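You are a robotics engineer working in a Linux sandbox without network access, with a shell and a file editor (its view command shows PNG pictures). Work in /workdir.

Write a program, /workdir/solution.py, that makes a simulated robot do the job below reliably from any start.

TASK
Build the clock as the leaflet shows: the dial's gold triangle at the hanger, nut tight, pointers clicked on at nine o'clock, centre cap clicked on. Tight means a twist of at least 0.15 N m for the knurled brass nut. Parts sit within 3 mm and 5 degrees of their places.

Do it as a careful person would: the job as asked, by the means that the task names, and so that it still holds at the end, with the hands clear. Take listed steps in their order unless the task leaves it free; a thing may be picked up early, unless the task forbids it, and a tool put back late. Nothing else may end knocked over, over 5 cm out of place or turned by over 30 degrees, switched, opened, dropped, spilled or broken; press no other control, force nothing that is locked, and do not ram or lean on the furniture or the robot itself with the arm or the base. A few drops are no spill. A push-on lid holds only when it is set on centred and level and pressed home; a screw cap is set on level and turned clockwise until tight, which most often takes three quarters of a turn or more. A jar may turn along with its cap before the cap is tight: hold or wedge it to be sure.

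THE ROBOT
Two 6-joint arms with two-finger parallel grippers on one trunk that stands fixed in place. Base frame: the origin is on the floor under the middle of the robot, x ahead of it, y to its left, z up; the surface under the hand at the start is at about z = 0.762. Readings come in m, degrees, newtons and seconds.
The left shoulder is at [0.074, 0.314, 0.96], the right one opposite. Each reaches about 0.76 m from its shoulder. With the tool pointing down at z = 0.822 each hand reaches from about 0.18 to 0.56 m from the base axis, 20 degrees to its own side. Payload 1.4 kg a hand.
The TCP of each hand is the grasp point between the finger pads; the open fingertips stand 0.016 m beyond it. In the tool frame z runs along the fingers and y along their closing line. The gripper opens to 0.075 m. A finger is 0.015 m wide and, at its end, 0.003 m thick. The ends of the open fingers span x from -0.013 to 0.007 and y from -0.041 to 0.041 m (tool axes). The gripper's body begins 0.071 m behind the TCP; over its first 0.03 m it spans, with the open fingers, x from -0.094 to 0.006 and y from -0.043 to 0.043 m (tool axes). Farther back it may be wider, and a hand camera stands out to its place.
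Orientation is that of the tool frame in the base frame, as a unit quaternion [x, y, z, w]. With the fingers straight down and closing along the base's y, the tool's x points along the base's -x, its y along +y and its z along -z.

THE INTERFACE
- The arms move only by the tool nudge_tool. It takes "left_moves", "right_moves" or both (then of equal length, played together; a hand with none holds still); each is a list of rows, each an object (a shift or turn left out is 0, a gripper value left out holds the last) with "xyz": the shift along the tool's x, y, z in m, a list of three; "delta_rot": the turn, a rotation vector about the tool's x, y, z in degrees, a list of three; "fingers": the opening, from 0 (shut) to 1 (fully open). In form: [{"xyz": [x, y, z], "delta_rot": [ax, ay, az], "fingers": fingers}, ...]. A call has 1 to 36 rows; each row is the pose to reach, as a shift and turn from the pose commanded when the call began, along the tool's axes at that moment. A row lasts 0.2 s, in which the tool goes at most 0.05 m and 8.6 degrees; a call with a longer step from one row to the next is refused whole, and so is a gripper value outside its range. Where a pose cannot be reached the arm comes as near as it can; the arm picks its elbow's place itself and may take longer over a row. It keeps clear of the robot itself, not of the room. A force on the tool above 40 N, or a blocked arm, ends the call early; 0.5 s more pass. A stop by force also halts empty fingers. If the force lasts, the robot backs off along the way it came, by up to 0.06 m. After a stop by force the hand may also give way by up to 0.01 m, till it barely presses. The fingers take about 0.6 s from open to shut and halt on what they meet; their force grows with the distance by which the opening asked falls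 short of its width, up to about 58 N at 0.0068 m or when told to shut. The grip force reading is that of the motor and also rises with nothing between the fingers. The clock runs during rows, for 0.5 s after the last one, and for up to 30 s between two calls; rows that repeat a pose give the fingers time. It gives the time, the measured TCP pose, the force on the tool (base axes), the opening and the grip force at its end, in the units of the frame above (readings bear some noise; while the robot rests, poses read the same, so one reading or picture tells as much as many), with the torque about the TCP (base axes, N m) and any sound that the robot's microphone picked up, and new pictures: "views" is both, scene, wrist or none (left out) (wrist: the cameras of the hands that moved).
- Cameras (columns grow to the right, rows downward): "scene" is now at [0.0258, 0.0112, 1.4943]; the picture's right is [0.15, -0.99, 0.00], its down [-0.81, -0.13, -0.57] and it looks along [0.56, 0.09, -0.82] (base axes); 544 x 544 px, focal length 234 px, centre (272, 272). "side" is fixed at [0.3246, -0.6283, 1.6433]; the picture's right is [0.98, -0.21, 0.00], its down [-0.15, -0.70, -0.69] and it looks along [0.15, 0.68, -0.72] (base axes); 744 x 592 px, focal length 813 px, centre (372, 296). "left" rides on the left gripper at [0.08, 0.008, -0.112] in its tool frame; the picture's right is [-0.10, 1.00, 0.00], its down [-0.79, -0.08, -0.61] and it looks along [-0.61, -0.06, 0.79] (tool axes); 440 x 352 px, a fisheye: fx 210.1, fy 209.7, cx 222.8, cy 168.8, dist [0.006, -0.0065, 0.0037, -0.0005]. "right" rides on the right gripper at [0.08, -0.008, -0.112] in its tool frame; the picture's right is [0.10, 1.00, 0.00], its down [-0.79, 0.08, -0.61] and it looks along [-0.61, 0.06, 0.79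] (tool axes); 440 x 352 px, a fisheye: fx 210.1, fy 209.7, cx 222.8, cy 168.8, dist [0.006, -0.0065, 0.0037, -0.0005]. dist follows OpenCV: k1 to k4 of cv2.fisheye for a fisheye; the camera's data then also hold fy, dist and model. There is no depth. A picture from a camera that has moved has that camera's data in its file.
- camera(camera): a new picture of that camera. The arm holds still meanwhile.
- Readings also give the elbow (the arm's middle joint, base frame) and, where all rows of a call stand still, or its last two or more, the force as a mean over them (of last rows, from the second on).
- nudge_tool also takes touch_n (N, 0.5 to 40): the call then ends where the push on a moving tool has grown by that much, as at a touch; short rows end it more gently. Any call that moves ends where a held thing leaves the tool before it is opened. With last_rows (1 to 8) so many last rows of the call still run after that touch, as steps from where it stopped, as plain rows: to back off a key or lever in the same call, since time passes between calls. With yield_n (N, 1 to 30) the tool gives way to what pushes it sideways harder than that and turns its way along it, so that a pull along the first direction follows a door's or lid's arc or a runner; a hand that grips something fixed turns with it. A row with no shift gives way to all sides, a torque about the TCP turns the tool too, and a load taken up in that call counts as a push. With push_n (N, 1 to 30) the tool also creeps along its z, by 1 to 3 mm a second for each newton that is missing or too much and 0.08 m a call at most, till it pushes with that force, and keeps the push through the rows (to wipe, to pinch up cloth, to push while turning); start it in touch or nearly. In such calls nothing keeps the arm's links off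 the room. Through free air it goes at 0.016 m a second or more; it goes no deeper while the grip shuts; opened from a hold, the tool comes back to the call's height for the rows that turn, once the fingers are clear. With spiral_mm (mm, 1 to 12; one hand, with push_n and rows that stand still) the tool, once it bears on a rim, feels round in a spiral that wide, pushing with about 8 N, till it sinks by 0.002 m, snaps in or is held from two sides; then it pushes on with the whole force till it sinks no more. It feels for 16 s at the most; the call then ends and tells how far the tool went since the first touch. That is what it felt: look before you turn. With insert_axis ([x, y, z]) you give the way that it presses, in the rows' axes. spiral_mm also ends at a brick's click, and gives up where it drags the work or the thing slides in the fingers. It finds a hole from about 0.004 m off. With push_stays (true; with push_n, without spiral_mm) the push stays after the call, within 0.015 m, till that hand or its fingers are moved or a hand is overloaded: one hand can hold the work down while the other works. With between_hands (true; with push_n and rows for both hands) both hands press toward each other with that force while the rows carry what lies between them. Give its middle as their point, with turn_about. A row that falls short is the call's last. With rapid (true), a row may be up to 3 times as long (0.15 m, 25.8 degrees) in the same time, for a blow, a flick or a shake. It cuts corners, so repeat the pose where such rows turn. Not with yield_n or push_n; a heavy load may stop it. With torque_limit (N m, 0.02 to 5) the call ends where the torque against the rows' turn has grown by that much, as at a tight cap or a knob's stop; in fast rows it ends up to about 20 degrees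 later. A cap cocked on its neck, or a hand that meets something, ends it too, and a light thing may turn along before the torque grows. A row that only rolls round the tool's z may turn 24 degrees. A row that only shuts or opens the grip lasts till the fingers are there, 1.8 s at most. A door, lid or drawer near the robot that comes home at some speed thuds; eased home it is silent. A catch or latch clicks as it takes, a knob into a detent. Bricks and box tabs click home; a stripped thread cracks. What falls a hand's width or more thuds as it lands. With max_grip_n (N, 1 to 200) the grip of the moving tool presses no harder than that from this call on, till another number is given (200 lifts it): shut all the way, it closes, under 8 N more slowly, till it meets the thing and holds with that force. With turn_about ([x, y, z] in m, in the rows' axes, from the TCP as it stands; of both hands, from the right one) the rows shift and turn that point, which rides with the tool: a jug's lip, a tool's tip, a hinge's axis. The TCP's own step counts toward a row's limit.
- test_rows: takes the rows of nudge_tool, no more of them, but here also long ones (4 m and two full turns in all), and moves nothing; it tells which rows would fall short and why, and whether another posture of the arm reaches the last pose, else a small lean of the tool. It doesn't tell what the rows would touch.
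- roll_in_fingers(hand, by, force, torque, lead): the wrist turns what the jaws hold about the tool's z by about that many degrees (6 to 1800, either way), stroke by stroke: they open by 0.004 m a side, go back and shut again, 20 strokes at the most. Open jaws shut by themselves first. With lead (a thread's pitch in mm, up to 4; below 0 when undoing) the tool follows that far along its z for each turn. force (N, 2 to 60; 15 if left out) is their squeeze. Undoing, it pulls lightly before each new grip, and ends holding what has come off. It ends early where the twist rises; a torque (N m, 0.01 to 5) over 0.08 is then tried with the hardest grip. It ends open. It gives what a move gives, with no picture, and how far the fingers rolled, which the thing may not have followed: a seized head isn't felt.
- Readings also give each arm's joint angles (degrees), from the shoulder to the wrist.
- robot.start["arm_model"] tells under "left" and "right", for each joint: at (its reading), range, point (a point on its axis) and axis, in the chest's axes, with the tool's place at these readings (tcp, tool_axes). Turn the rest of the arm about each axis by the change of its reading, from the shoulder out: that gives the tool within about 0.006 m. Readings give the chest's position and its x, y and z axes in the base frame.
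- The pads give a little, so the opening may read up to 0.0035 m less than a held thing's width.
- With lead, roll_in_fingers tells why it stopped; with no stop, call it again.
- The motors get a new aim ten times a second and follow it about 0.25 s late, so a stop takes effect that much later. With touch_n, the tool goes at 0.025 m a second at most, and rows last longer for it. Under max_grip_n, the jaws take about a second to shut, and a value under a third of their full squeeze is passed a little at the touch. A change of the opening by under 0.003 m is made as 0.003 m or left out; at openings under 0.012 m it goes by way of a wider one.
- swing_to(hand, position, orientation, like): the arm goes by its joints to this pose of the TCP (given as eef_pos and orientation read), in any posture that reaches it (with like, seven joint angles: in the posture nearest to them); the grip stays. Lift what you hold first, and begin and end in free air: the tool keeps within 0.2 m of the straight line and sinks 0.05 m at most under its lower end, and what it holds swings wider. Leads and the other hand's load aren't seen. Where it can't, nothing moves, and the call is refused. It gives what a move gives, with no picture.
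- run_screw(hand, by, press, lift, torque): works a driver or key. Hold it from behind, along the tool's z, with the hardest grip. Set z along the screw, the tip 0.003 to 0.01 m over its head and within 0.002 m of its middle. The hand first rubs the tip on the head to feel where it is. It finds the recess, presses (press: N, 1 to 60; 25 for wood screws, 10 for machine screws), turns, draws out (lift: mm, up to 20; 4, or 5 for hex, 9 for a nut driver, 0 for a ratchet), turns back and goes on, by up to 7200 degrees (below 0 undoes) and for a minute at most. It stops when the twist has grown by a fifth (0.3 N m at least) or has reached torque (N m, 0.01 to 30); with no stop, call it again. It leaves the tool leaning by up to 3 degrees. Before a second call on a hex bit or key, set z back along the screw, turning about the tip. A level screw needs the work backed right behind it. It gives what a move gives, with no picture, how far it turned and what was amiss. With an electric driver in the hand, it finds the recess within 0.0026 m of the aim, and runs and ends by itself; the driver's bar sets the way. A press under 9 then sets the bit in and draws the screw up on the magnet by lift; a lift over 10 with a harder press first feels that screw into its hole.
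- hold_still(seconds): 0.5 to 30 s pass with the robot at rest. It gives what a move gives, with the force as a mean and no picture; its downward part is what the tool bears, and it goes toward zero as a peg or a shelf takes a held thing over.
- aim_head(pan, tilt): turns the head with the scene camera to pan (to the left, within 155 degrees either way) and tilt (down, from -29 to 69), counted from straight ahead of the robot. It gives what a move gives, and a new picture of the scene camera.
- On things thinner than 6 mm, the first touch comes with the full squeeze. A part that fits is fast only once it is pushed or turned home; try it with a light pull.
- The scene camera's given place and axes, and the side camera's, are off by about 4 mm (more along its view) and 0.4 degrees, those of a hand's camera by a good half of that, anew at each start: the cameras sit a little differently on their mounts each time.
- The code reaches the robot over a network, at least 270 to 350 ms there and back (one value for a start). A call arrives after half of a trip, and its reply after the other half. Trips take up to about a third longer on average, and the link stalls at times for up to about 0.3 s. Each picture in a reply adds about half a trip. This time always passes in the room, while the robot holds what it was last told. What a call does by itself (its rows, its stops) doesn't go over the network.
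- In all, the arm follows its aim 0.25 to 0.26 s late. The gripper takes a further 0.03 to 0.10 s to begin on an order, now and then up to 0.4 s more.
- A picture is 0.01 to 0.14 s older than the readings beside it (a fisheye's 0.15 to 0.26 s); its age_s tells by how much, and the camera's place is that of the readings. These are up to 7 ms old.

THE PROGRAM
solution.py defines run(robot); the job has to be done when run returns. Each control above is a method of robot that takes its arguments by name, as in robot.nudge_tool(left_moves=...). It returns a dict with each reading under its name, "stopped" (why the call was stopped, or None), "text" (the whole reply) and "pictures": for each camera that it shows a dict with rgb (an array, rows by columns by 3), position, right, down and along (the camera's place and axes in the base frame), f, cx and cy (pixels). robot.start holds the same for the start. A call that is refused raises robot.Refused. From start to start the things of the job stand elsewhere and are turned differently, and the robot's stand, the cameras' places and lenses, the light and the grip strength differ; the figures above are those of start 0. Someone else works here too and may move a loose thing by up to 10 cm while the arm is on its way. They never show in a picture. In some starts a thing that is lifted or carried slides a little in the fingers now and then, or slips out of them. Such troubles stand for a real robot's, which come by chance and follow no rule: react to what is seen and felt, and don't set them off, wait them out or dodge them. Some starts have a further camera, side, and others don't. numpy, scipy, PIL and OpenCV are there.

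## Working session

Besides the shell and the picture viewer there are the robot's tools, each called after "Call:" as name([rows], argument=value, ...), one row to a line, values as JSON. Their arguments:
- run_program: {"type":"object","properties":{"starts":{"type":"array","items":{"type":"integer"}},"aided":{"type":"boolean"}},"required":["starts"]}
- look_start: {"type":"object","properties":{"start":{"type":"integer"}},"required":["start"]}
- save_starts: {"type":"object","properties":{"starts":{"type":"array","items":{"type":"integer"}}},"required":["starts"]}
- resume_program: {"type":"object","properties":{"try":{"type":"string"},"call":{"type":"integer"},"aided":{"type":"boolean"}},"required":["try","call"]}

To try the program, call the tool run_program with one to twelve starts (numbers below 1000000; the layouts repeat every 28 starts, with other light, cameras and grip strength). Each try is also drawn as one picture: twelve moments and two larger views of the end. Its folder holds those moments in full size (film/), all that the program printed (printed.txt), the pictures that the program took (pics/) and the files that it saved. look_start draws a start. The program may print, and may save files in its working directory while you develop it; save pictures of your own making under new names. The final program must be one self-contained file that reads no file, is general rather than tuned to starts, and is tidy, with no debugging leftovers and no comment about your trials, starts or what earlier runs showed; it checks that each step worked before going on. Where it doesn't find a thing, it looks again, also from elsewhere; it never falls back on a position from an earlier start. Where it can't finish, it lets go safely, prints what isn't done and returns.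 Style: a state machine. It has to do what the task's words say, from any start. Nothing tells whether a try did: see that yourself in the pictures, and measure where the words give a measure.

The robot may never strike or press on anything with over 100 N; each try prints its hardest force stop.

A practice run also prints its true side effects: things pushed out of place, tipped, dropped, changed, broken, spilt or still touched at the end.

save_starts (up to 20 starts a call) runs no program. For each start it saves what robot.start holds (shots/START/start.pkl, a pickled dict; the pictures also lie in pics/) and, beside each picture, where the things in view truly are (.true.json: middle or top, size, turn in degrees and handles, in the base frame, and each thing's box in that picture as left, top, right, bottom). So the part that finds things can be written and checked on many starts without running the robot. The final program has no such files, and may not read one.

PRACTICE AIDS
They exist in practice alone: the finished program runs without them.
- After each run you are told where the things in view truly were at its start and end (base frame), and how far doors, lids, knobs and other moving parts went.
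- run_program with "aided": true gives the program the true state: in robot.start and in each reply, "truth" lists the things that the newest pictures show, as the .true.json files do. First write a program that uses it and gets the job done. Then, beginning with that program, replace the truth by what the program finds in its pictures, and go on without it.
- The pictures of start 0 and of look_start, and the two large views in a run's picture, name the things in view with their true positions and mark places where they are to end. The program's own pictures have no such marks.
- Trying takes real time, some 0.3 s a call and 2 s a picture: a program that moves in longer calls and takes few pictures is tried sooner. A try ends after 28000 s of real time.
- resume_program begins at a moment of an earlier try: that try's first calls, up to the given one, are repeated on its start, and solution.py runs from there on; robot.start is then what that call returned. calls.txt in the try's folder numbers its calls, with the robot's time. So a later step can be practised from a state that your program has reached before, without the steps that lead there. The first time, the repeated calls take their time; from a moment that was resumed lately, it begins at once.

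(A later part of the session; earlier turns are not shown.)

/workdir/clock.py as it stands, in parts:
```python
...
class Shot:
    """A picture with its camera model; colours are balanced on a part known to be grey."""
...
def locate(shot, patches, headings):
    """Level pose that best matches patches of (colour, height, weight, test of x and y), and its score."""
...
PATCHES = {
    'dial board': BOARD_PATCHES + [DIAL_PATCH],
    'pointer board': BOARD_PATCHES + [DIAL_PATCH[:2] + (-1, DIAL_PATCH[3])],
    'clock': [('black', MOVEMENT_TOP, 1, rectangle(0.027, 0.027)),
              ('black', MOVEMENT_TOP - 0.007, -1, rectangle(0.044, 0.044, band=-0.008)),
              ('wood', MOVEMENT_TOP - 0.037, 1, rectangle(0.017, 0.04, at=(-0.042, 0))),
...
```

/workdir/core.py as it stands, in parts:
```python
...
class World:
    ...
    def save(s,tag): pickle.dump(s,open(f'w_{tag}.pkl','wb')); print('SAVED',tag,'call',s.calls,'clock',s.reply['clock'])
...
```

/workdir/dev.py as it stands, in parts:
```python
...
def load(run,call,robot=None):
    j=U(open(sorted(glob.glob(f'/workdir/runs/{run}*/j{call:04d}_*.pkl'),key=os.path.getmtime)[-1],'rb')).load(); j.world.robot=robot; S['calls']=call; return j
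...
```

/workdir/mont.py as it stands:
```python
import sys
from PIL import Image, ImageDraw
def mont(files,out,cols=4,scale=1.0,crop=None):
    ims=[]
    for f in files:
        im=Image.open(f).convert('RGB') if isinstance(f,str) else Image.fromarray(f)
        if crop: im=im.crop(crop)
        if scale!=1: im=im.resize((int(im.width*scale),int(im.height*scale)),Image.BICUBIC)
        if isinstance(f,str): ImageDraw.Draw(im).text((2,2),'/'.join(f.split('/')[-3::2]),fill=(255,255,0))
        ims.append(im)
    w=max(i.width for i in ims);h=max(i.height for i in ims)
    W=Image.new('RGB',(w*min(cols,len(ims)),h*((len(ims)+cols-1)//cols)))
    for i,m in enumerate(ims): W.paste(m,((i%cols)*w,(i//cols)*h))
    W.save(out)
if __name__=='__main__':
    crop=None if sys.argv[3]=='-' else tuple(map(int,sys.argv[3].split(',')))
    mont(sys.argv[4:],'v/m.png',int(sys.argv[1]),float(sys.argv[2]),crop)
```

```bash
cd /workdir; cat runs/029_start11/calls.txt; ls runs/029_start11/pics; python3 mont.py 3 0.8 - runs/029_start11/pics/*scene.png; python3 -c "
import pickle;s=pickle.load(open('shots/11/start.pkl','rb'));print(s['left_eef_pos'],s['right_eef_pos'],s['left_elbow'])"
```

```text
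1 4.0 s nudge_tool
2 5.3 s aim_head
3 7.9 s aim_head
4 10.2 s aim_head
000_left.json
000_left.png
000_right.json
000_right.png
000_scene.json
000_scene.png
000_side.json
000_side.png
002_scene.json
002_scene.png
003_scene.json
003_scene.png
004_scene.json
004_scene.png
[0.3051, 0.1456, 1.0205] [0.2732, -0.4493, 1.0156] [0.126, 0.2639, 1.2181]
```

View /workdir/v/m.png

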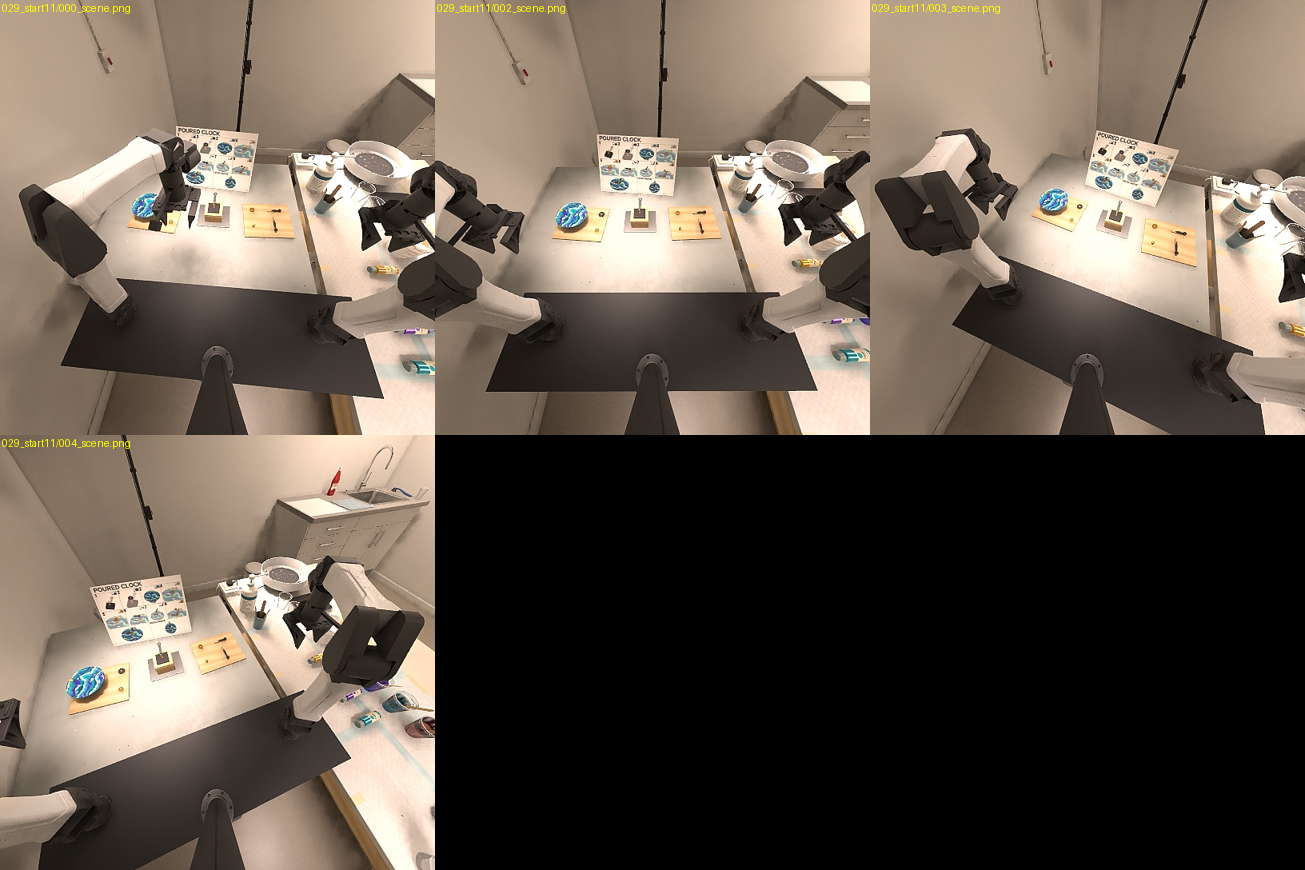

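```bash
cd /workdir; cat t17.py; cat t13.py; cat > t18.py <<'E'
import json,glob,sys
from clock import *
from PIL import Image
def load(p):
    d=json.load(open(p[:-4]+'.json')); d['rgb']=np.array(Image.open(p).convert('RGB')); return d
if __name__=='__main__':
  for p in sorted(glob.glob('runs/029_start*/pics/00[1-4]_scene.png')):
    s=Shot(load(p))
    print(p,[(n,round(locate(s,P,np.arange(-45,46,3))[1],2)) for n,P in PATCHES.items()])
E
python3 t18.py
```

```text
import dev,json
from dev import *
def pic(run,c,side):
    D=glob.glob(f'/workdir/runs/{run}*')[0]; cs=[int(l.split()[0]) for l in open(D+'/calls.txt') if l.split()[-1] in('camera','aim_head')]; ps=sorted((p for p in glob.glob(D+'/pics/*.png') if '/000_' not in p),key=lambda p:int(p.split('/')[-1].split('_')[0])); p=ps[cs.index(c)-len(cs)]; d=json.load(open(p.replace('.png','.json'))); d['rgb']=cv2.imread(p)[:,:,::-1].copy(); return Shot(d)
if __name__=='__main__':
    j=load('028',393); w=j.world; a=w.left; a.opening=.038; T=w.clock.pose
    print(a.band,a.centre,a.offset)
    err=None
    for c in(401,403,422,424,431,433,435,478,501,532,541,588,737,784):
        sh=pic('028',c,'left'); guess=inv(sh.pose if err is None else shifted(sh.pose,err))@T; oth=placed(a.bodies(),inv(a.camera)); b=w.clock.bodies()
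        f=Fit(sh,b,search(sh,b,guess,oth,9),oth,belief(.02,8),dots=w.clock.dots()); true=T@inv(f.pose); err=twist(true,sh.pose)
        tool=sh.pose@inv(a.camera); q=a.chain.inverse(tool,np.array([20,50,50,30,90,0.]))
        print(c,'%.2f'%f.share,'read',tool[:3,3]*1e3,q,'err',mm(twist(true@inv(a.camera),tool)))
import pickle,time,json
from clock import *
np.set_printoptions(precision=0,suppress=True,linewidth=200)
lay=np.load('v/layout.npy')
for s in range(28):
    st=pickle.load(open(f'shots/{s}/start.pkl','rb')); sh=Shot(st['pictures']['scene']); t=time.time(); out=[]; l=lay[s]
    tr={'clock':(.53,l[1],0),'dial board':(l[2],l[1]+l[3],l[4]),'pointer board':(l[5],l[1]+l[6],l[7])}
    for n in PATCHES:
        T,sc=locate(sh,PATCHES[n],np.arange(-45,46,3)); out.append('%s %.2f %s %.0f'%(n[:4],sc,(T[:2,3]-tr[n][:2])*1e3,heading(T)-tr[n][2]))
    print(s,*out,np.array(st['left_eef_pos']+st['right_eef_pos'])*100)
runs/029_start11/pics/002_scene.png [('dial board', np.float32(1.25)), ('pointer board', np.float32(0.82)), ('clock', np.float32(1.86))]
runs/029_start11/pics/003_scene.png [('dial board', np.float32(1.2)), ('pointer board', np.float32(0.78)), ('clock', np.float32(1.85))]
runs/029_start11/pics/004_scene.png [('dial board', np.float32(1.24)), ('pointer board', np.float32(0.78)), ('clock', np.float32(1.86))]
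runs/029_start13/pics/002_scene.png [('dial board', np.float32(1.55)), ('pointer board', np.float32(0.89)), ('clock', np.float32(1.88))]
runs/029_start17/pics/001_scene.png [('dial board', np.float32(1.42)), ('pointer board', np.float32(0.9)), ('clock', np.float32(1.84))]
runs/029_start26/pics/002_scene.png [('dial board', np.float32(1.57)), ('pointer board', np.float32(0.93)), ('clock', np.float32(1.88))]
runs/029_start5/pics/001_scene.png [('dial board', np.float32(1.53)), ('pointer board', np.float32(0.85)), ('clock', np.float32(1.84))]
runs/029_start8/pics/004_scene.png [('dial board', np.float32(1.53)), ('pointer board', np.float32(0.92)), ('clock', np.float32(1.87))]
```

```bash
cd /workdir; cat > t19.py <<'E'
import json,glob
from PIL import Image
import numpy as np
tiles=[]
for s in range(28):
    t=json.load(open(glob.glob(f'shots/{s}/pics/*side.true.json')[0]))
    t=t if isinstance(t,list) else t.get('things',t)
    im=Image.open(glob.glob(f'shots/{s}/pics/*side.png')[0]).convert('RGB')
    d=[x for x in t if x['name'].endswith('clock dial')]
    if not d: tiles.append(Image.new('RGB',(180,140))); continue
    b=d[0]['box']; c=((b[0]+b[2])/2,(b[1]+b[3])/2)
    tiles.append(im.crop((int(c[0]-60),int(c[1]-47),int(c[0]+60),int(c[1]+47))).resize((180,140)))
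M=Image.new('RGB',(180*7,140*4))
for i,t in enumerate(tiles): M.paste(t,(180*(i%7),140*(i//7)))
M.save('v/m.png')
E
python3 t19.py; python3 -c "
from PIL import Image;import glob
a=[Image.open(p).resize((660,528)) for p in (sorted(glob.glob('runs/029_start17/pics/*left.png'))[3],sorted(glob.glob('runs/029_start13/pics/*left.png'))[3])]
M=Image.new('RGB',(1320,528));M.paste(a[0],(0,0));M.paste(a[1],(660,0));M.save('v/m2.png')"
```

```text
(no output)
```

View /workdir/v/m.png

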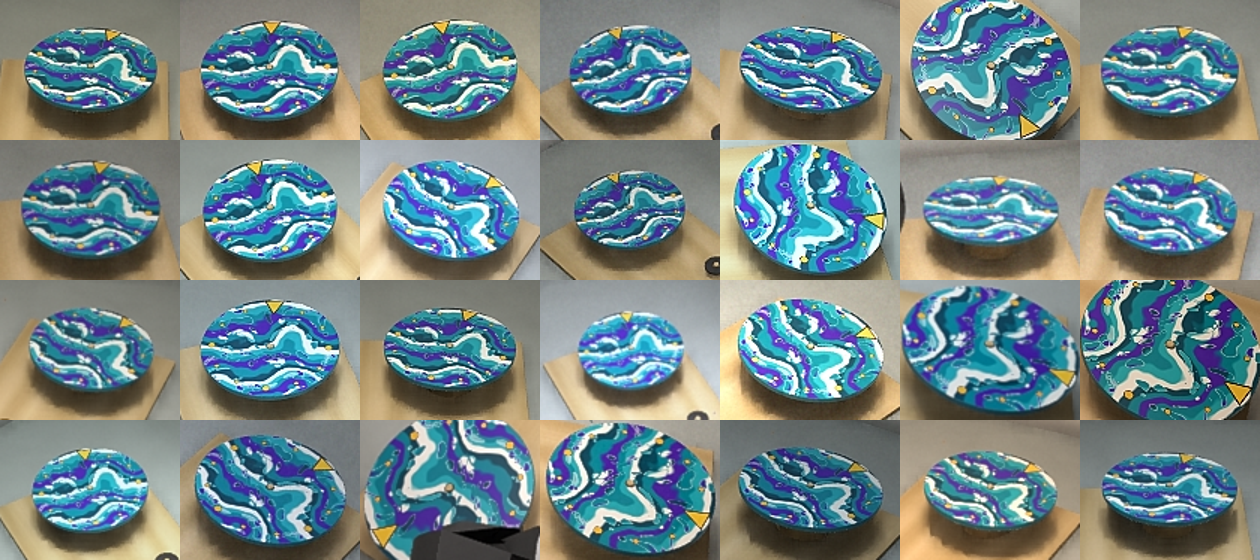

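View /workdir/v/m2.png

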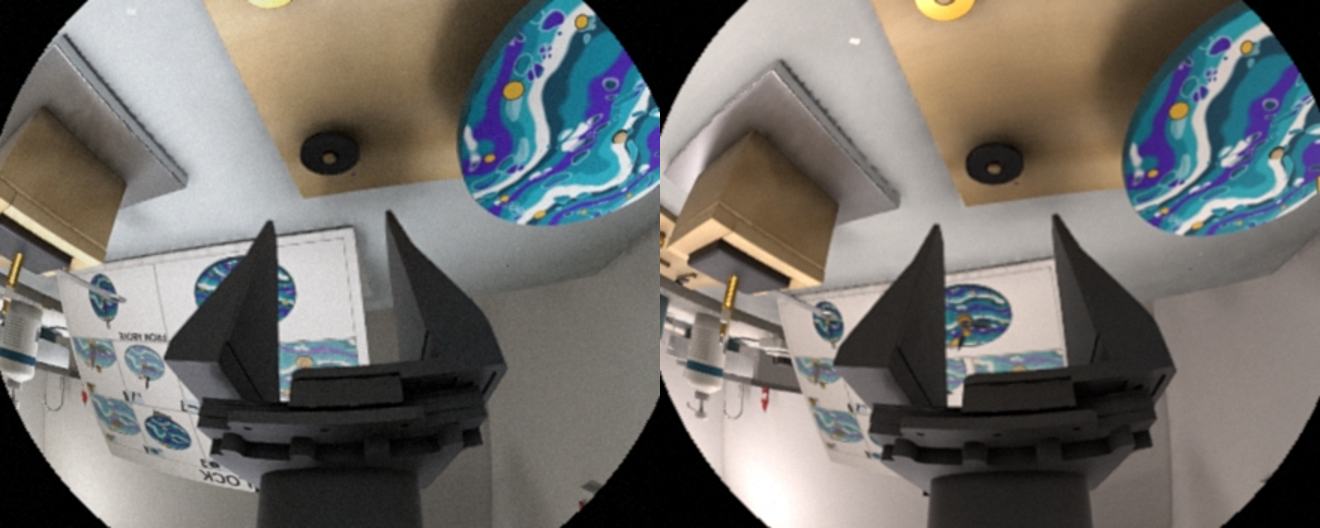

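```bash
cd /workdir; grep -v taken runs/028_start3/printed.txt | awk '/== thread_spacer/,/== fetch_dial/' | cut -c1-170; grep -v taken runs/028_start3/printed.txt | awk '/== thread_nut/,/== tighten/' | cut -c1-170
```

```text
== thread_spacer call 31 pics 14 t 53.2 real 54
   sight 34 l clock 0.95 n228 jump [-15.7  -4.4   1.8   0.2  -0.2  -1.4]
   measure 34 spacer 1.00 n48 d [ 0.1  0.1 -0.  -0.3 -0.1 -0.1] at [-16.4  -3.2  81.9] hd -29.4 sl 1.9
      T ubber spacer [515.  56. 901.] yaw -119.0 tilt 1 [0.899, 0.904]
   sight 36 l clock 0.96 n268 jump [-0.3  1.2 -1.  -0.1  0.1 -0.3]
   sight 38 l clock 0.96 n280 jump [-0.  -0.8 -1.2  0.1  0.2  0.1]
   measure 38 spacer 1.00 n48 d [ 0.   0.   0.   0.6 -0.4  0. ] at [ 1.3 -0.5 47.7] hd -29.0 sl 2.4
      T ubber spacer [532.  59. 867.] yaw -119.0 tilt 1 [0.865, 0.869]
      pulse 40 want [-1.1 -0.2 -0.3] got [-2.1 -0.1 -0.9] at [-0.8  0.1 46.8] kick [ 95 310 156  97 271 151] 0.96
      pulse 42 want [ 0.7 -0.1 -4. ] got [-0.3  0.1 -3.7] at [-1.1  0.1 43.1] kick [ 95 310 171  97 270 151] 0.97
      pulse 44 want [ 0.9 -0.1 -4. ] got [ 0.4 -0.1 -2.9] at [-0.7  0.  40.2] kick [ 95 310 179  97 272 151] 0.97
      pulse 46 want [ 0.6 -0.  -4. ] got [ 0.   0.2 -3. ] at [-0.7  0.2 37.2] kick [ 95 310 188  97 273 151] 0.96
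      pulse 48 want [ 0.6 -0.1 -4. ] got [ 0.9 -0.1 -0.8] at [ 0.2  0.1 36.4] kick [ 95 310 190  97 282 151] 0.96
      pulse 50 want [-0.2 -0.1 -4. ] got [ 0.1 -0.  -1.8] at [ 0.3  0.1 34.6] kick [ 95 310 191  97 287 151] 0.96
      pulse 52 want [-0.3 -0.1 -4. ] got [ 0.3  0.  -2.7] at [ 0.6  0.1 31.9] kick [ 95 310 184  97 289 151] 0.96
      pulse 54 want [-0.5 -0.1 -4. ] got [ 0.7 -0.  -1.8] at [ 1.3  0.1 30.1] kick [ 95 310 168  97 293 151] 0.92
      pulse 56 want [-1.1 -0.1 -0.3] got [ 0.   0.1 -0.1] at [ 1.3  0.1 30. ] kick [ 95 310 168  97 293 172] 0.92
      pulse 58 want [-1.1 -0.1 -0.3] got [-1.3  0.1 -0.3] at [ 0.   0.2 29.7] kick [ 95 310 168  97 293 165] 0.93
      pulse 60 want [-0.  -0.2 -4. ] got [-0.2 -0.1 -3.5] at [-0.2  0.1 26.2] kick [ 95 310 171  97 292 165] 0.94
      pulse 62 want [ 0.2 -0.1 -4. ] got [ 1.4 -0.  -0.7] at [ 1.2  0.1 25.4] kick [ 95 310 157  97 300 165] 0.92
      pulse 64 want [-1.  -0.1 -0.2] got [-0.2  0.1 -0. ] at [ 1.   0.2 25.4] kick [ 95 310 157  97 300 175] 0.94
      pulse 66 want [-0.8 -0.1 -0.2] got [-1.5 -0.1 -0.4] at [-0.5  0.1 25. ] kick [ 95 310 157  97 300 161] 0.96
      pulse 68 want [ 0.4 -0.1  0.1] got [ 0.  0. -0.] at [-0.5  0.1 25. ] kick [ 95 310 168  97 300 161] 0.95
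      pulse 70 want [ 0.4 -0.1  0.1] got [0.2 0.  0.1] at [-0.2  0.1 25.1] kick [ 95 310 179  97 300 161] 0.95
      pulse 72 want [ 0.2 -0.1 -4. ] got [ 1.8  0.  -1.1] at [ 1.5  0.1 23.9] kick [ 95 310 157  97 307 161] 0.94
      pulse 74 want [-1.3 -0.1 -0.3] got [-1.   0.1 -0.2] at [ 0.5  0.2 23.8] kick [ 95 310 157  97 307 160] 0.95
      pulse 76 want [-0.4 -0.2 -0.1] got [ 0.1 -0.  -0. ] at [ 0.5  0.2 23.8] kick [ 95 310 157  97 307 171] 0.94
      pulse 78 want [-0.5 -0.1 -0.1] got [-0.1 -0.  -0. ] at [ 0.4  0.2 23.7] kick [ 95 310 157  97 307 183] 0.94
      pulse 80 want [-0.4 -0.1 -4. ] got [-0.1  0.  -2.5] at [ 0.4  0.2 21.3] kick [ 95 310 156  97 310 183] 0.96
      pulse 82 want [-0.3 -0.1 -4. ] got [-0.8 -0.1 -4.3] at [-0.5  0.  17. ] kick [ 95 310 170  97 306 183] 0.96
      pulse 84 want [ 0.4 -0.  -4. ] got [ 0.5 -0.  -2.7] at [ 0.   0.  14.3] kick [ 95 310 169  97 308 183] 0.97
      pulse 86 want [-0. -0. -4.] got [ 0.3  0.1 -2.8] at [ 0.4  0.1 11.5] kick [ 95 310 164  97 309 183] 0.92
      pulse 88 want [-0.3 -0.1 -4. ] got [-0.8 -0.1 -5.8] at [-0.4 -0.   5.7] kick [ 95 310 162  97 300 183] 0.95
      pulse 90 want [ 0.4  0.  -1.7] got [-0.3  0.  -2.1] at [-0.8  0.   3.6] kick [ 95 310 170  97 297 183] 0.92
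   lowered 26 [-0.7  0.4  3.6] hd -29.0
== release_spacer call 90 pics 43 t 119.1 real 178
   sight 94 l clock 0.96 n288 jump [-1.7 -2.  -0.1  0.1  0.  -0.2]
   measure 94 spacer 0.00 n0 d [ 0. -0.  0.  0. -0.  0.] at [ 0. -0.  0.] hd -29.0 sl 0.0
      T ubber spacer [530.  60. 820.] yaw -119.0 tilt 0 [0.818, 0.822]
spacer: done
== fetch_dial_dial call 94 pics 44 t 125.0 real 185
== thread_nut call 276 pics 126 t 378.6 real 576
   sight 279 r clock 0.81 n188 jump [ 1.2  1.2  0.1 -0.2  0.   0.6]
   measure 279 nut 1.00 n37 d [-0.   0.   0.  -0.1  0.6 -0.1] at [ 0.7  1.1 78.5] hd 22.7 sl 0.2
      T ed brass nut [532.  62. 899.] yaw -67.0 tilt 1 [0.895, 0.903]
      T nute pointer [ 505. -232.  760.] yaw -86.0 tilt 0 [0.757, 0.764]
   sight 281 r clock 0.69 n224 jump [-0.3  1.1 -0.9  0.2 -0.2 -0.2]
   sight 283 r clock 0.70 n222 jump [ 0.  -0.5 -0.8 -0.2  0.3  0.1]
   measure 283 nut 0.97 n34 d [ 0.1 -0.2 -0.1  0.4  0.8 -0.3] at [-1.5 -0.6 43.5] hd 22.3 sl 1.6
      T ed brass nut [530.  60. 865.] yaw -67.0 tilt 0 [0.86, 0.869]
      T nute pointer [ 505. -232.  760.] yaw -86.0 tilt 0 [0.757, 0.764]
   measure 283 SHAFT 0.91 n23 d [-0.1  0.2 -0.   0.  -0.  -0. ] at [-0.1  0.2 -0. ] hd -0.0 sl 0.0
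      pulse 285 want [ 1.3 -0.2  0.5] got [-0.1 -0.  -0.5] at [-1.6  0.2 43. ] kick [ 99 310 207 100 242 180] 0.73
      pulse 287 want [ 1.4 -0.2  0.5] got [-0. -0.  0.] at [-1.6  0.2 43. ] kick [103 310 232 100 242 180] 0.70
      pulse 289 want [ 1.4 -0.2  0.5] got [ 0.8 -0.1  0.2] at [-0.8  0.1 43.2] kick [103 310 232 100 242 180] 0.76
      pulse 291 want [ 0.7 -0.1 -4. ] got [-0.8  0.  -2.7] at [-1.6  0.2 40.4] kick [103 310 232 100 245 180] 0.75
      pulse 293 want [ 1.3 -0.2  0.5] got [ 0.2 -0.   0.3] at [-1.4  0.2 40.7] kick [103 310 232 100 245 180] 0.76
      pulse 295 want [ 1.2 -0.1  0.4] got [ 0.6 -0.   0.1] at [-0.8  0.2 40.8] kick [103 310 232 100 245 180] 0.76
      pulse 297 want [ 0.7 -0.1 -4. ] got [-0.6  0.  -3.7] at [-1.4  0.2 37.1] kick [103 310 232 100 245 180] 0.74
      pulse 299 want [ 1.2 -0.2  0.5] got [0. 0. 0.] at [-1.4  0.2 37.2] kick [103 310 232 100 245 180] 0.77
      pulse 301 want [ 1.2 -0.2  0.4] got [ 0.5 -0.   0.1] at [-0.9  0.2 37.3] kick [103 310 232 100 245 180] 0.76
      pulse 303 want [ 0.8 -0.2 -4. ] got [-0.4  0.  -2. ] at [-1.3  0.2 35.3] kick [103 310 232 100 251 180] 0.74
      pulse 305 want [ 1.1 -0.2  0.4] got [0.5 0.  0.2] at [-0.8  0.2 35.5] kick [103 310 232 100 251 180] 0.75
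      pulse 307 want [ 0.7 -0.2 -4. ] got [-0.3  0.  -3.3] at [-1.1  0.2 32.2] kick [103 310 232 100 251 180] 0.74
      pulse 309 want [ 1.  -0.2  0.4] got [ 0.3 -0.   0.1] at [-0.8  0.2 32.3] kick [107 310 232 100 251 180] 0.75
      pulse 311 want [ 0.7 -0.2  0.3] got [-2.   0.  -3.4] at [-2.8  0.2 28.9] kick [107 310 232 100 251 180] 0.69
      pulse 313 want [ 2.4 -0.2  0.9] got [ 0.2 -0.1  0.2] at [-2.6  0.2 29.1] kick [112 310 232 100 251 180] 0.75
      pulse 315 want [ 2.2 -0.2  0.8] got [0.2 0.  0.1] at [-2.4  0.2 29.2] kick [112 310 232 100 251 180] 0.71
      pulse 317 want [ 2.1 -0.2  0.7] got [1.9 0.  0.9] at [-0.6  0.2 30. ] kick [112 310 229 100 251 180] 0.75
      pulse 319 want [ 0.5 -0.2 -4. ] got [-0.6 -0.  -4.5] at [-1.1  0.2 25.5] kick [112 310 232 100 248 180] 0.73
      pulse 321 want [ 1.  -0.2  0.3] got [ 2.5 -0.2  6.5] at [ 1.4 -0.  32. ] kick [112 310 223 100 248 180] 0.71
      pulse 323 want [-1.2  0.  -0.4] got [-1.2 -0.  -0.4] at [ 0.2 -0.  31.7] kick [112 310 223 100 248 175] 0.76
      pulse 325 want [-0.2  0.  -4. ] got [ 0.9 -0.  -0.2] at [ 1.1 -0.  31.5] kick [112 310 215 100 257 175] 0.73
      pulse 327 want [-0.9  0.  -0.3] got [-1.8 -0.  -0.7] at [-0.7 -0.1 30.8] kick [112 310 215 100 257 155] 0.73
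      pulse 329 want [ 0.6  0.1 -4. ] got [0.8 0.  0.2] at [ 0.1 -0.1 31.1] kick [112 310 221 100 277 155] 0.72
      pulse 331 want [-0.1  0.1 -4. ] got [-1.8  0.1 -3. ] at [-1.7 -0.  28.1] kick [112 310 232 100 280 155] 0.73
      pulse 333 want [1.4 0.  0.5] got [ 0.1  0.  -1.6] at [-1.6  0.  26.5] kick [112 310 232 100 280 155] 0.72
      pulse 335 want [ 1.3 -0.   0.5] got [-0.8 -0.  -1.1] at [-2.4 -0.  25.4] kick [112 310 232 100 280 155] 0.73
      pulse 337 want [2.  0.  0.7] got [ 0.2  0.  -0. ] at [-2.2  0.  25.4] kick [112 310 232 100 280 155] 0.72
      pulse 339 want [ 1.9 -0.   0.7] got [ 0.5 -0.   0.3] at [-1.8  0.  25.7] kick [112 310 232 100 280 155] 0.73
      pulse 341 want [ 1.5 -0.   0.5] got [ 1.7 -0.1  2.5] at [-0.  -0.1 28.2] kick [112 310 230 100 280 155] 0.75
      pulse 343 want [ 0.   0.1 -4. ] got [ 0.4  0.  -7.4] at [ 0.4 -0.  20.7] kick [112 310 206 100 264 155] 0.76
      pulse 345 want [-0.3  0.  -4. ] got [-0.2 -0.  -0.2] at [ 0.2 -0.1 20.6] kick [112 310 219 100 282 155] 0.77
      pulse 347 want [-0.2  0.1 -4. ] got [-0.1 -0.  -0.1] at [ 0.1 -0.1 20.5] kick [112 310 232 100 301 155] 0.76
      pulse 349 want [-0.1  0.1 -4. ] got [-0.   0.  -0.1] at [ 0.1 -0.1 20.4] kick [112 310 232 100 320 155] 0.75
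      pulse 351 want [0.  0.  2.4] got [-1.4  0.  -1.6] at [-1.3 -0.1 18.9] kick [112 326 206 100 264 142] 0.76
      pulse 353 want [ 0.6 -0.2  3. ] got [ 0.2 -0.1 -2.3] at [-1.1 -0.2 16.6] kick [112 344 206 100 264 142] 0.77
      pulse 355 want [ 0.4 -0.1  3. ] got [ 0. -0. -0.] at [-1.1 -0.2 16.5] kick [112 361 206 100 264 152] 0.77
      pulse 357 want [ 0.4 -0.   3. ] got [-0.  0.  0.] at [-1.1 -0.2 16.6] kick [112 379 206 100 264 162] 0.77
      pulse 359 want [ 0.4 -0.   3. ] got [-0.  0.  0.] at [-1.1 -0.2 16.6] kick [112 397 206 100 264 172] 0.77
      pulse 361 want [ 0.4 -0.1  3. ] got [ 0. -0. -0.] at [-1.1 -0.2 16.6] kick [112 415 206 100 264 182] 0.76
      pulse 363 want [ 0.4 -0.   3. ] got [-0. -0. -0.] at [-1.1 -0.2 16.6] kick [112 432 206 100 264 192] 0.77
      pulse 365 want [ 0.4 -0.   3. ] got [-0. -0.  0.] at [-1.1 -0.2 16.6] kick [112 450 206 100 264 201] 0.77
      pulse 367 want [ 0.4 -0.   3. ] got [-0.  0.  0.] at [-1.2 -0.2 16.6] kick [112 450 206 100 264 211] 0.78
      pulse 369 want [ 0.4 -0.   3. ] got [ 0. -0. -0.] at [-1.1 -0.2 16.6] kick [112 450 206 100 264 220] 0.77
      pulse 371 want [ 0.4 -0.   3. ] got [-0. -0. -0.] at [-1.2 -0.2 16.6] kick [112 450 206 100 264 229] 0.78
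      pulse 373 want [ 0.4 -0.   3. ] got [ 0. -0. -0.] at [-1.1 -0.2 16.6] kick [112 450 206 100 264 238] 0.77
      pulse 375 want [ 0.4 -0.   3. ] got [-0.1  0.   0. ] at [-1.2 -0.2 16.6] kick [112 450 206 100 264 248] 0.78
      pulse 377 want [ 0.5 -0.   3. ] got [ 0. -0. -0.] at [-1.2 -0.2 16.6] kick [112 450 206 100 264 248] 0.79
      pulse 379 want [ 0.5 -0.   3. ] got [-0.  0. -0.] at [-1.2 -0.2 16.6] kick [112 450 206 100 264 256] 0.77
      pulse 381 want [ 0.5 -0.   3. ] got [-0. -0. -0.] at [-1.2 -0.2 16.6] kick [112 450 206 100 264 261] 0.77
      pulse 383 want [ 0.5 -0.   3. ] got [ 0.  0. -0.] at [-1.2 -0.2 16.6] kick [112 450 206 100 264 261] 0.77
      pulse 385 want [ 0.5 -0.   3. ] got [ 0. -0.  0.] at [-1.2 -0.2 16.6] kick [112 450 206 100 264 261] 0.77
      pulse 387 want [ 0.5 -0.   3. ] got [-0.  0. -0.] at [-1.2 -0.2 16.6] kick [112 450 206 100 264 261] 0.78
      pulse 389 want [ 0.5 -0.   3. ] got [ 0.1 -0.  -0. ] at [-1.1 -0.2 16.6] kick [112 450 206 100 264 261] 0.77
   servo False 20 err [1.  0.8 6.9]
   lowered 53 [-0.8 -0.9 16.6] hd 22.2
== start_nut_nut call 389 pics 182 t 502.3 real 893
   stroke 390 torque -0.03 -> 0.04 F [-2.5 -2.3  2.2] open 23.2
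== tighten_nut call 393 pics 182 t 510.2 real 912
```

```bash
cd /workdir; grep -v taken runs/028_start3/printed.txt | awk '/== fetch_dial/,/== fetch_nut/' | grep -v "nute pointer" | cut -c1-150
```

```text
== fetch_dial_dial call 94 pics 44 t 125.0 real 185
   sight 97 l dial  0.65 n181 jump [-14.6  -3.1   6.3   0.1  -0.4   0.3]
   sight 99 l dial  0.57 n208 jump [-2.  -4.1  0.  -0.   1.3 -0.8]
   sight 101 l dial  0.77 n225 jump [-3.1  7.1 -9.3  0.6 -2.4  1.8]
   sight 103 l dial  0.68 n220 jump [ 4.3 -1.2  2.5  1.   0.1  0.8]
== watch_dial call 111 pics 48 t 158.0 real 221
   sight 113 r clock 0.93 n182 jump [ 14.6 -15.2 -16.2  -3.9   4.3  -1.1]
   sight 114 r clock 0.94 n196 jump [ 0.3 -0.   0.1 -0.   0.   0.2]
== thread_dial_dial call 114 pics 50 t 162.7 real 231
   measure 116 dial 0.85 n93 d [-1.  -0.6  1.   0.3  0.3 -0.1] at [-0.1 14.7 66.3] hd 5.4 sl 3.9
      T d clock dial [529.  73. 889.] yaw -85.0 tilt 3 [0.88, 0.897]
      T dial board [521. 345. 771.] yaw -98.0 tilt 0 [0.74, 0.802]
   measure 118 dial 0.78 n112 d [-1.  -0.6  2.4  0.9 -0.3 -0.6] at [-0.7  1.2 54.9] hd 4.9 sl 2.9
      T d clock dial [528.  60. 877.] yaw -85.0 tilt 3 [0.869, 0.885]
      T dial board [521. 345. 771.] yaw -98.0 tilt 0 [0.74, 0.802]
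   measure 120 dial 0.74 n112 d [-0.1 -0.1  2.4  1.3 -1.  -0.2] at [-0.9  1.6 47.7] hd 5.0 sl 2.8
      T d clock dial [528.  60. 869.] yaw -85.0 tilt 3 [0.861, 0.877]
      T dial board [521. 345. 771.] yaw -98.0 tilt 0 [0.74, 0.802]
      pulse 122 want [ 1.3 -0.9 -0.3] got [ 2.  -0.3 -1.2] at [ 0.4  0.8 46.5] kick [ 95 310 130  96 297 101] 0.77
      pulse 124 want [-0.4 -0.7 -4. ] got [-1.4 -1.3 -8.7] at [-1.  -0.6 37.8] kick [ 95 310 130  94 275 112] 0.75
      pulse 126 want [ 0.9  0.5 -4. ] got [ 0.5  0.6 -6.9] at [-0.5 -0.  30.9] kick [ 95 310 130  98 261  98] 0.73
      pulse 128 want [ 0.4  0.  -4. ] got [ 1.  -0.3 -6.1] at [ 0.5 -0.3 24.8] kick [ 95 310 130  91 250  65] 0.75
      pulse 130 want [-0.4  0.3  0.1] got [ 0.2  0.3 -0.1] at [ 0.7 -0.  24.7] kick [102 310 143  91 250  65] 0.77
      pulse 132 want [-0.6  0.   0.2] got [-0.4  0.  -0. ] at [ 0.3  0.  24.7] kick [102 310 146  91 250  65] 0.75
      pulse 134 want [-0.3 -0.  -4. ] got [ 0.4  0.8 -5.9] at [ 0.7  0.8 18.8] kick [102 310 146  91 240  65] 0.73
      pulse 136 want [-0.6 -0.7 -4. ] got [-0.3 -0.1 -4.6] at [ 0.3  0.8 14.2] kick [102 310 146  97 235  65] 0.75
      pulse 138 want [-0.3 -0.6 -4. ] got [ 0.2  0.6 -7.8] at [0.6 1.3 6.4] kick [102 310 146 105 218  65] 0.68
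   lowered 9 [1.1 0.9 6.4] hd 8.2
   measure 143 dial 0.73 n131 d [ 0.5  0.3  0.6 -0.6 -2.  -0.7] at [1.2 1.2 3.2] hd 7.1 sl 0.1
      T d clock dial [529.  60. 825.] yaw -83.0 tilt 0 [0.822, 0.828]
      T dial board [521. 345. 771.] yaw -98.0 tilt 0 [0.74, 0.802]
== turn_dial_dial call 143 pics 63 t 201.1 real 297
   sight 145 l clock 0.78 n134 jump [ 1.9 -1.4  6.1 -0.2  0.6 -1. ]
   sight 147 l clock 0.68 n72 jump [ 2.5 -5.8 -3.8 -0.5 -1.4  2.9]
   measure 149 dial 0.78 n126 d [ 0.7  0.3  0.8  0.  -1.9 -0.6] at [1.4 1.3 3.4] hd 6.6 sl 0.1
      T d clock dial [530.  60. 825.] yaw -84.0 tilt 0 [0.822, 0.828]
      T dial board [521. 345. 771.] yaw -98.0 tilt 0 [0.74, 0.802]
   measure 151 dial 0.80 n125 d [ 0.4 -0.5  2.  -0.4 -2.4 -1. ] at [2.6 0.8 3.3] hd 1.1 sl 0.2
      T d clock dial [531.  59. 825.] yaw -89.0 tilt 0 [0.822, 0.828]
      T dial board [521. 345. 771.] yaw -98.0 tilt 0 [0.74, 0.802]
   measure 153 dial 0.80 n127 d [ 0.3 -0.8  2.1 -0.8 -2.5 -0.9] at [2.5 0.8 3.4] hd 0.6 sl 0.0
      T d clock dial [531.  59. 825.] yaw -90.0 tilt 0 [0.822, 0.828]
      T dial board [521. 345. 771.] yaw -98.0 tilt 0 [0.74, 0.802]
   measure 156 dial 0.81 n133 d [ 0.3 -0.7  2.2 -0.6 -2.4 -1.1] at [2.4 0.6 3.3] hd 0.4 sl 0.1
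      T d clock dial [531.  59. 825.] yaw -90.0 tilt 0 [0.822, 0.828]
      T dial board [521. 345. 771.] yaw -98.0 tilt 0 [0.74, 0.802]
== turn_dial_dial call 156 pics 69 t 222.7 real 335
dial: done
== fetch_washer call 156 pics 69 t 222.7 real 335
   plan [ 26.   -6.5 -27.9]
   sight 159 l dial  1.00 n144 jump [ 5.8  4.2  0.4 -0.2  1.8 -3. ]
   plan [ 26.   -6.4 -27.9]
   sight 161 l dial  0.67 n249 jump [-2.   0.6  2.3 -0.8 -0.1  0.2]
   sight 163 l dial  0.58 n255 jump [-0.2 -0.  -0.4 -0.   0.4  0.5]
   sight 165 l dial  0.83 n249 jump [ 0.1 -1.6 -0.3  0.2  0.  -1.4]
      pulse 167 want [-0.8  0.3 -2.7] got [-0.1  1.7 -2. ] kick [ 86 310 160 105 218 183] 0.86
      pulse 169 want [-0.7 -1.  -0.6] got [-0.  -1.  -1.9] kick [ 86 310 160 103 209 196] 0.81
      pulse 171 want [-0.7  0.   0.9] got [-2.4  0.3  0.1] kick [ 86 311 160 103 209 163] 0.86
      pulse 173 want [ 1.3 -0.3  0.8] got [ 1.1 -0.1  2.6] kick [ 86 300 179 108 209 163] 0.85
      pulse 175 want [ 0.2 -0.2 -1.4] got [-0.3 -0.  -1.9] kick [ 86 300 180 108 205 163] 0.83
   servo True 5 err [ 0.8 -0.4  0.3]
   measure 179 washer 1.00 n29 d [ 0.1  0.4  0.2 -0.   4.4 -0. ] at [-63.5 202.5 -33.8] hd -7.5 sl 4.9
      T brass washer [463. 261. 787.] yaw -95.0 tilt 1 [0.786, 0.788]
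== thread_washer call 179 pics 80 t 257.5 real 372
   sight 182 l clock 0.75 n177 jump [-4.7  0.2 -0.2  1.  -0.9  0.3]
   measure 182 washer 1.00 n32 d [-0.2 -0.3 -0.7 -3.3 -2.6  0.1] at [-4.8  1.5 83.4] hd -28.0 sl 1.3
      T brass washer [525.  61. 903.] yaw -116.0 tilt 4 [0.901, 0.904]
   sight 184 l clock 0.79 n194 jump [ 0.3 -0.3 -0.6  0.  -0.  -0.2]
   sight 186 l clock 0.70 n209 jump [0.1 0.  0.2 0.1 0.1 0.1]
   measure 186 washer 1.00 n32 d [-0.  -0.  -0.  -0.2  0.7 -0.3] at [-0.9 -2.1 49.4] hd -28.8 sl 2.5
      T brass washer [529.  58. 869.] yaw -117.0 tilt 4 [0.867, 0.871]
   measure 186 SHAFT 0.66 n41 d [ 0.   0.2 -0.2 -0.  -0.   0. ] at [ 0.   0.2 -0.2] hd 0.0 sl 0.0
      pulse 188 want [-0.1  2.1 -0. ] got [ 0.1  1.5 -0.2] at [ 0.2 -1.  49.2] kick [ 88 300 180 108 205 163] 0.72
      pulse 190 want [-0.2  0.9 -4. ] got [2.8 0.  0.7] at [ 3.1 -1.  50. ] kick [ 97 300 136 108 225 163] 0.73
      pulse 192 want [-2.6  0.8 -0.8] got [-0.3  0.7 -0.2] at [ 2.8 -0.3 49.8] kick [ 97 300 136 108 225 196] 0.71
      pulse 194 want [-2.3  0.2 -0.7] got [-2.9  0.5 -0.8] at [-0.1  0.2 49. ] kick [ 94 300 136 108 225 177] 0.73
      pulse 196 want [ 0.1 -0.2 -4. ] got [ 0.4 -0.   0.2] at [ 0.3  0.2 49.1] kick [ 94 300 141 108 244 177] 0.73
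      pulse 198 want [-0.3 -0.1 -4. ] got [-0.4 -0.  -2.6] at [-0.   0.2 46.5] kick [ 94 300 153 108 247 177] 0.75
      pulse 200 want [ 0.  -0.1 -4. ] got [ 1.5 -0.1  0.3] at [ 1.5  0.1 46.8] kick [ 94 300 137 108 266 177] 0.73
      pulse 202 want [-1.2 -0.1 -0.3] got [-1.2 -0.  -0.3] at [ 0.2  0.1 46.5] kick [ 94 300 137 108 266 173] 0.76
      pulse 204 want [-0.2 -0.1 -4. ] got [-0.4  0.  -2.6] at [-0.2  0.1 43.9] kick [ 94 300 150 108 269 173] 0.75
      pulse 206 want [ 0.2 -0.1 -4. ] got [ 2.1 -0.1  0.5] at [ 1.9  0.  44.4] kick [ 94 300 126 108 289 173] 0.73
      pulse 208 want [-1.6 -0.  -0.5] got [-1.5 -0.  -0.5] at [ 0.3 -0.  43.9] kick [ 94 300 126 108 289 168] 0.71
      pulse 210 want [-0.3  0.  -4. ] got [-0.4 -0.1 -4.1] at [-0.1 -0.1 39.9] kick [ 94 300 127 108 286 168] 0.68
      pulse 212 want [ 0.1  0.1 -4. ] got [-0.6 -0.1 -6.7] at [-0.6 -0.1 33.2] kick [ 94 300 126 108 273 168] 0.65
      pulse 214 want [ 0.5  0.1 -4. ] got [ 0.1 -0.  -2.4] at [-0.5 -0.1 30.8] kick [ 94 300 135 108 276 168] 0.68
      pulse 216 want [ 0.4  0.1 -4. ] got [-0.3  0.  -4.4] at [-0.8 -0.1 26.3] kick [ 94 300 143 108 272 168] 0.66
      pulse 218 want [0.7 0.1 0.2] got [-0. -0.  0.] at [-0.9 -0.2 26.3] kick [ 94 300 158 108 272 168] 0.64
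      pulse 220 want [0.7 0.2 0.2] got [ 1.  -0.   0.1] at [ 0.2 -0.2 26.4] kick [ 94 300 149 108 272 168] 0.67
      pulse 222 want [-0.1  0.2 -4. ] got [ 1.  -0.1  0.2] at [ 1.1 -0.3 26.7] kick [ 94 300 144 108 291 168] 0.65
      pulse 224 want [-0.9  0.2 -0.2] got [-0.6  0.  -0.3] at [ 0.5 -0.3 26.4] kick [ 99 300 144 108 291 170] 0.65
      pulse 226 want [-0.4  0.2 -0.1] got [-0.   0.  -0.1] at [ 0.4 -0.3 26.4] kick [103 300 144 108 291 182] 0.67
      pulse 228 want [-0.4  0.2 -0.1] got [-0.9  0.1 -0.1] at [-0.4 -0.2 26.3] kick [107 300 144 108 291 170] 0.63
      pulse 230 want [0.4 0.2 0.1] got [ 0.1 -0.1 -0. ] at [-0.3 -0.3 26.2] kick [107 300 154 108 291 170] 0.65
      pulse 232 want [ 0.2  0.2 -4. ] got [ 1.3  0.8 -2.6] at [ 1.   0.5 23.6] kick [102 300 136 108 293 170] 0.66
      pulse 234 want [-0.8 -0.5 -0.2] got [-1.7 -0.7 -0.7] at [-0.8 -0.2 22.9] kick [102 300 136 105 293 152] 0.68
      pulse 236 want [0.7 0.1 0.2] got [0.  0.  0.1] at [-0.7 -0.2 23.1] kick [102 300 150 105 293 152] 0.67
      pulse 238 want [0.6 0.1 0.2] got [ 0.5 -0.   0.2] at [-0.3 -0.2 23.2] kick [102 300 151 105 293 152] 0.68
      pulse 240 want [ 0.2  0.2 -4. ] got [ 1.2 -0.1 -2.3] at [ 0.9 -0.3 20.9] kick [102 300 136 105 295 152] 0.64
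      pulse 242 want [-0.8  0.3 -0.2] got [-0.1  0.  -0.1] at [ 0.8 -0.3 20.8] kick [107 300 136 105 295 169] 0.66
      pulse 244 want [-0.7  0.3 -0.2] got [-0.3  1.2 -0.1] at [ 0.6  0.9 20.7] kick [ 99 300 136 105 295 174] 0.63
      pulse 246 want [-0.5 -0.7 -0.1] got [-0.1 -1.  -0.1] at [ 0.5 -0.1 20.6] kick [ 99 300 136 101 295 186] 0.63
      pulse 248 want [-0.4  0.1 -0.1] got [-1.  -0.  -0.2] at [-0.5 -0.2 20.4] kick [ 99 300 136 101 295 174] 0.65
      pulse 250 want [0.4 0.1 0.1] got [0.1 0.  0.1] at [-0.3 -0.1 20.5] kick [ 99 300 147 101 295 174] 0.66
   sight 252 l clock 0.60 n217 jump [-0.6 -2.2 -0.1  0.  -0.1 -0.2]
      pulse 252 want [ 0.3  0.1 -4. ] got [ 0.5 -0.1 -5.9] at [ 0.1 -0.2 14.6] kick [ 99 300 130 101 285 174] 0.59
   lowered 33 [ 0.  -0.3 14.6] hd -28.6
== release_washer call 252 pics 116 t 339.2 real 535
   sight 256 l clock 0.70 n243 jump [ 0.4  1.3  0.5  0.2 -0.   0.2]
   measure 256 washer 1.00 n16 d [ 0.   0.1 -1.6 -0.   0.  -1.3] at [0.  0.1 8.4] hd -29.8 sl 0.0
      T brass washer [530.  60. 829.] yaw -116.0 tilt 0 [0.828, 0.83]
washer: done
== fetch_nut call 256 pics 117 t 345.5 real 543
```

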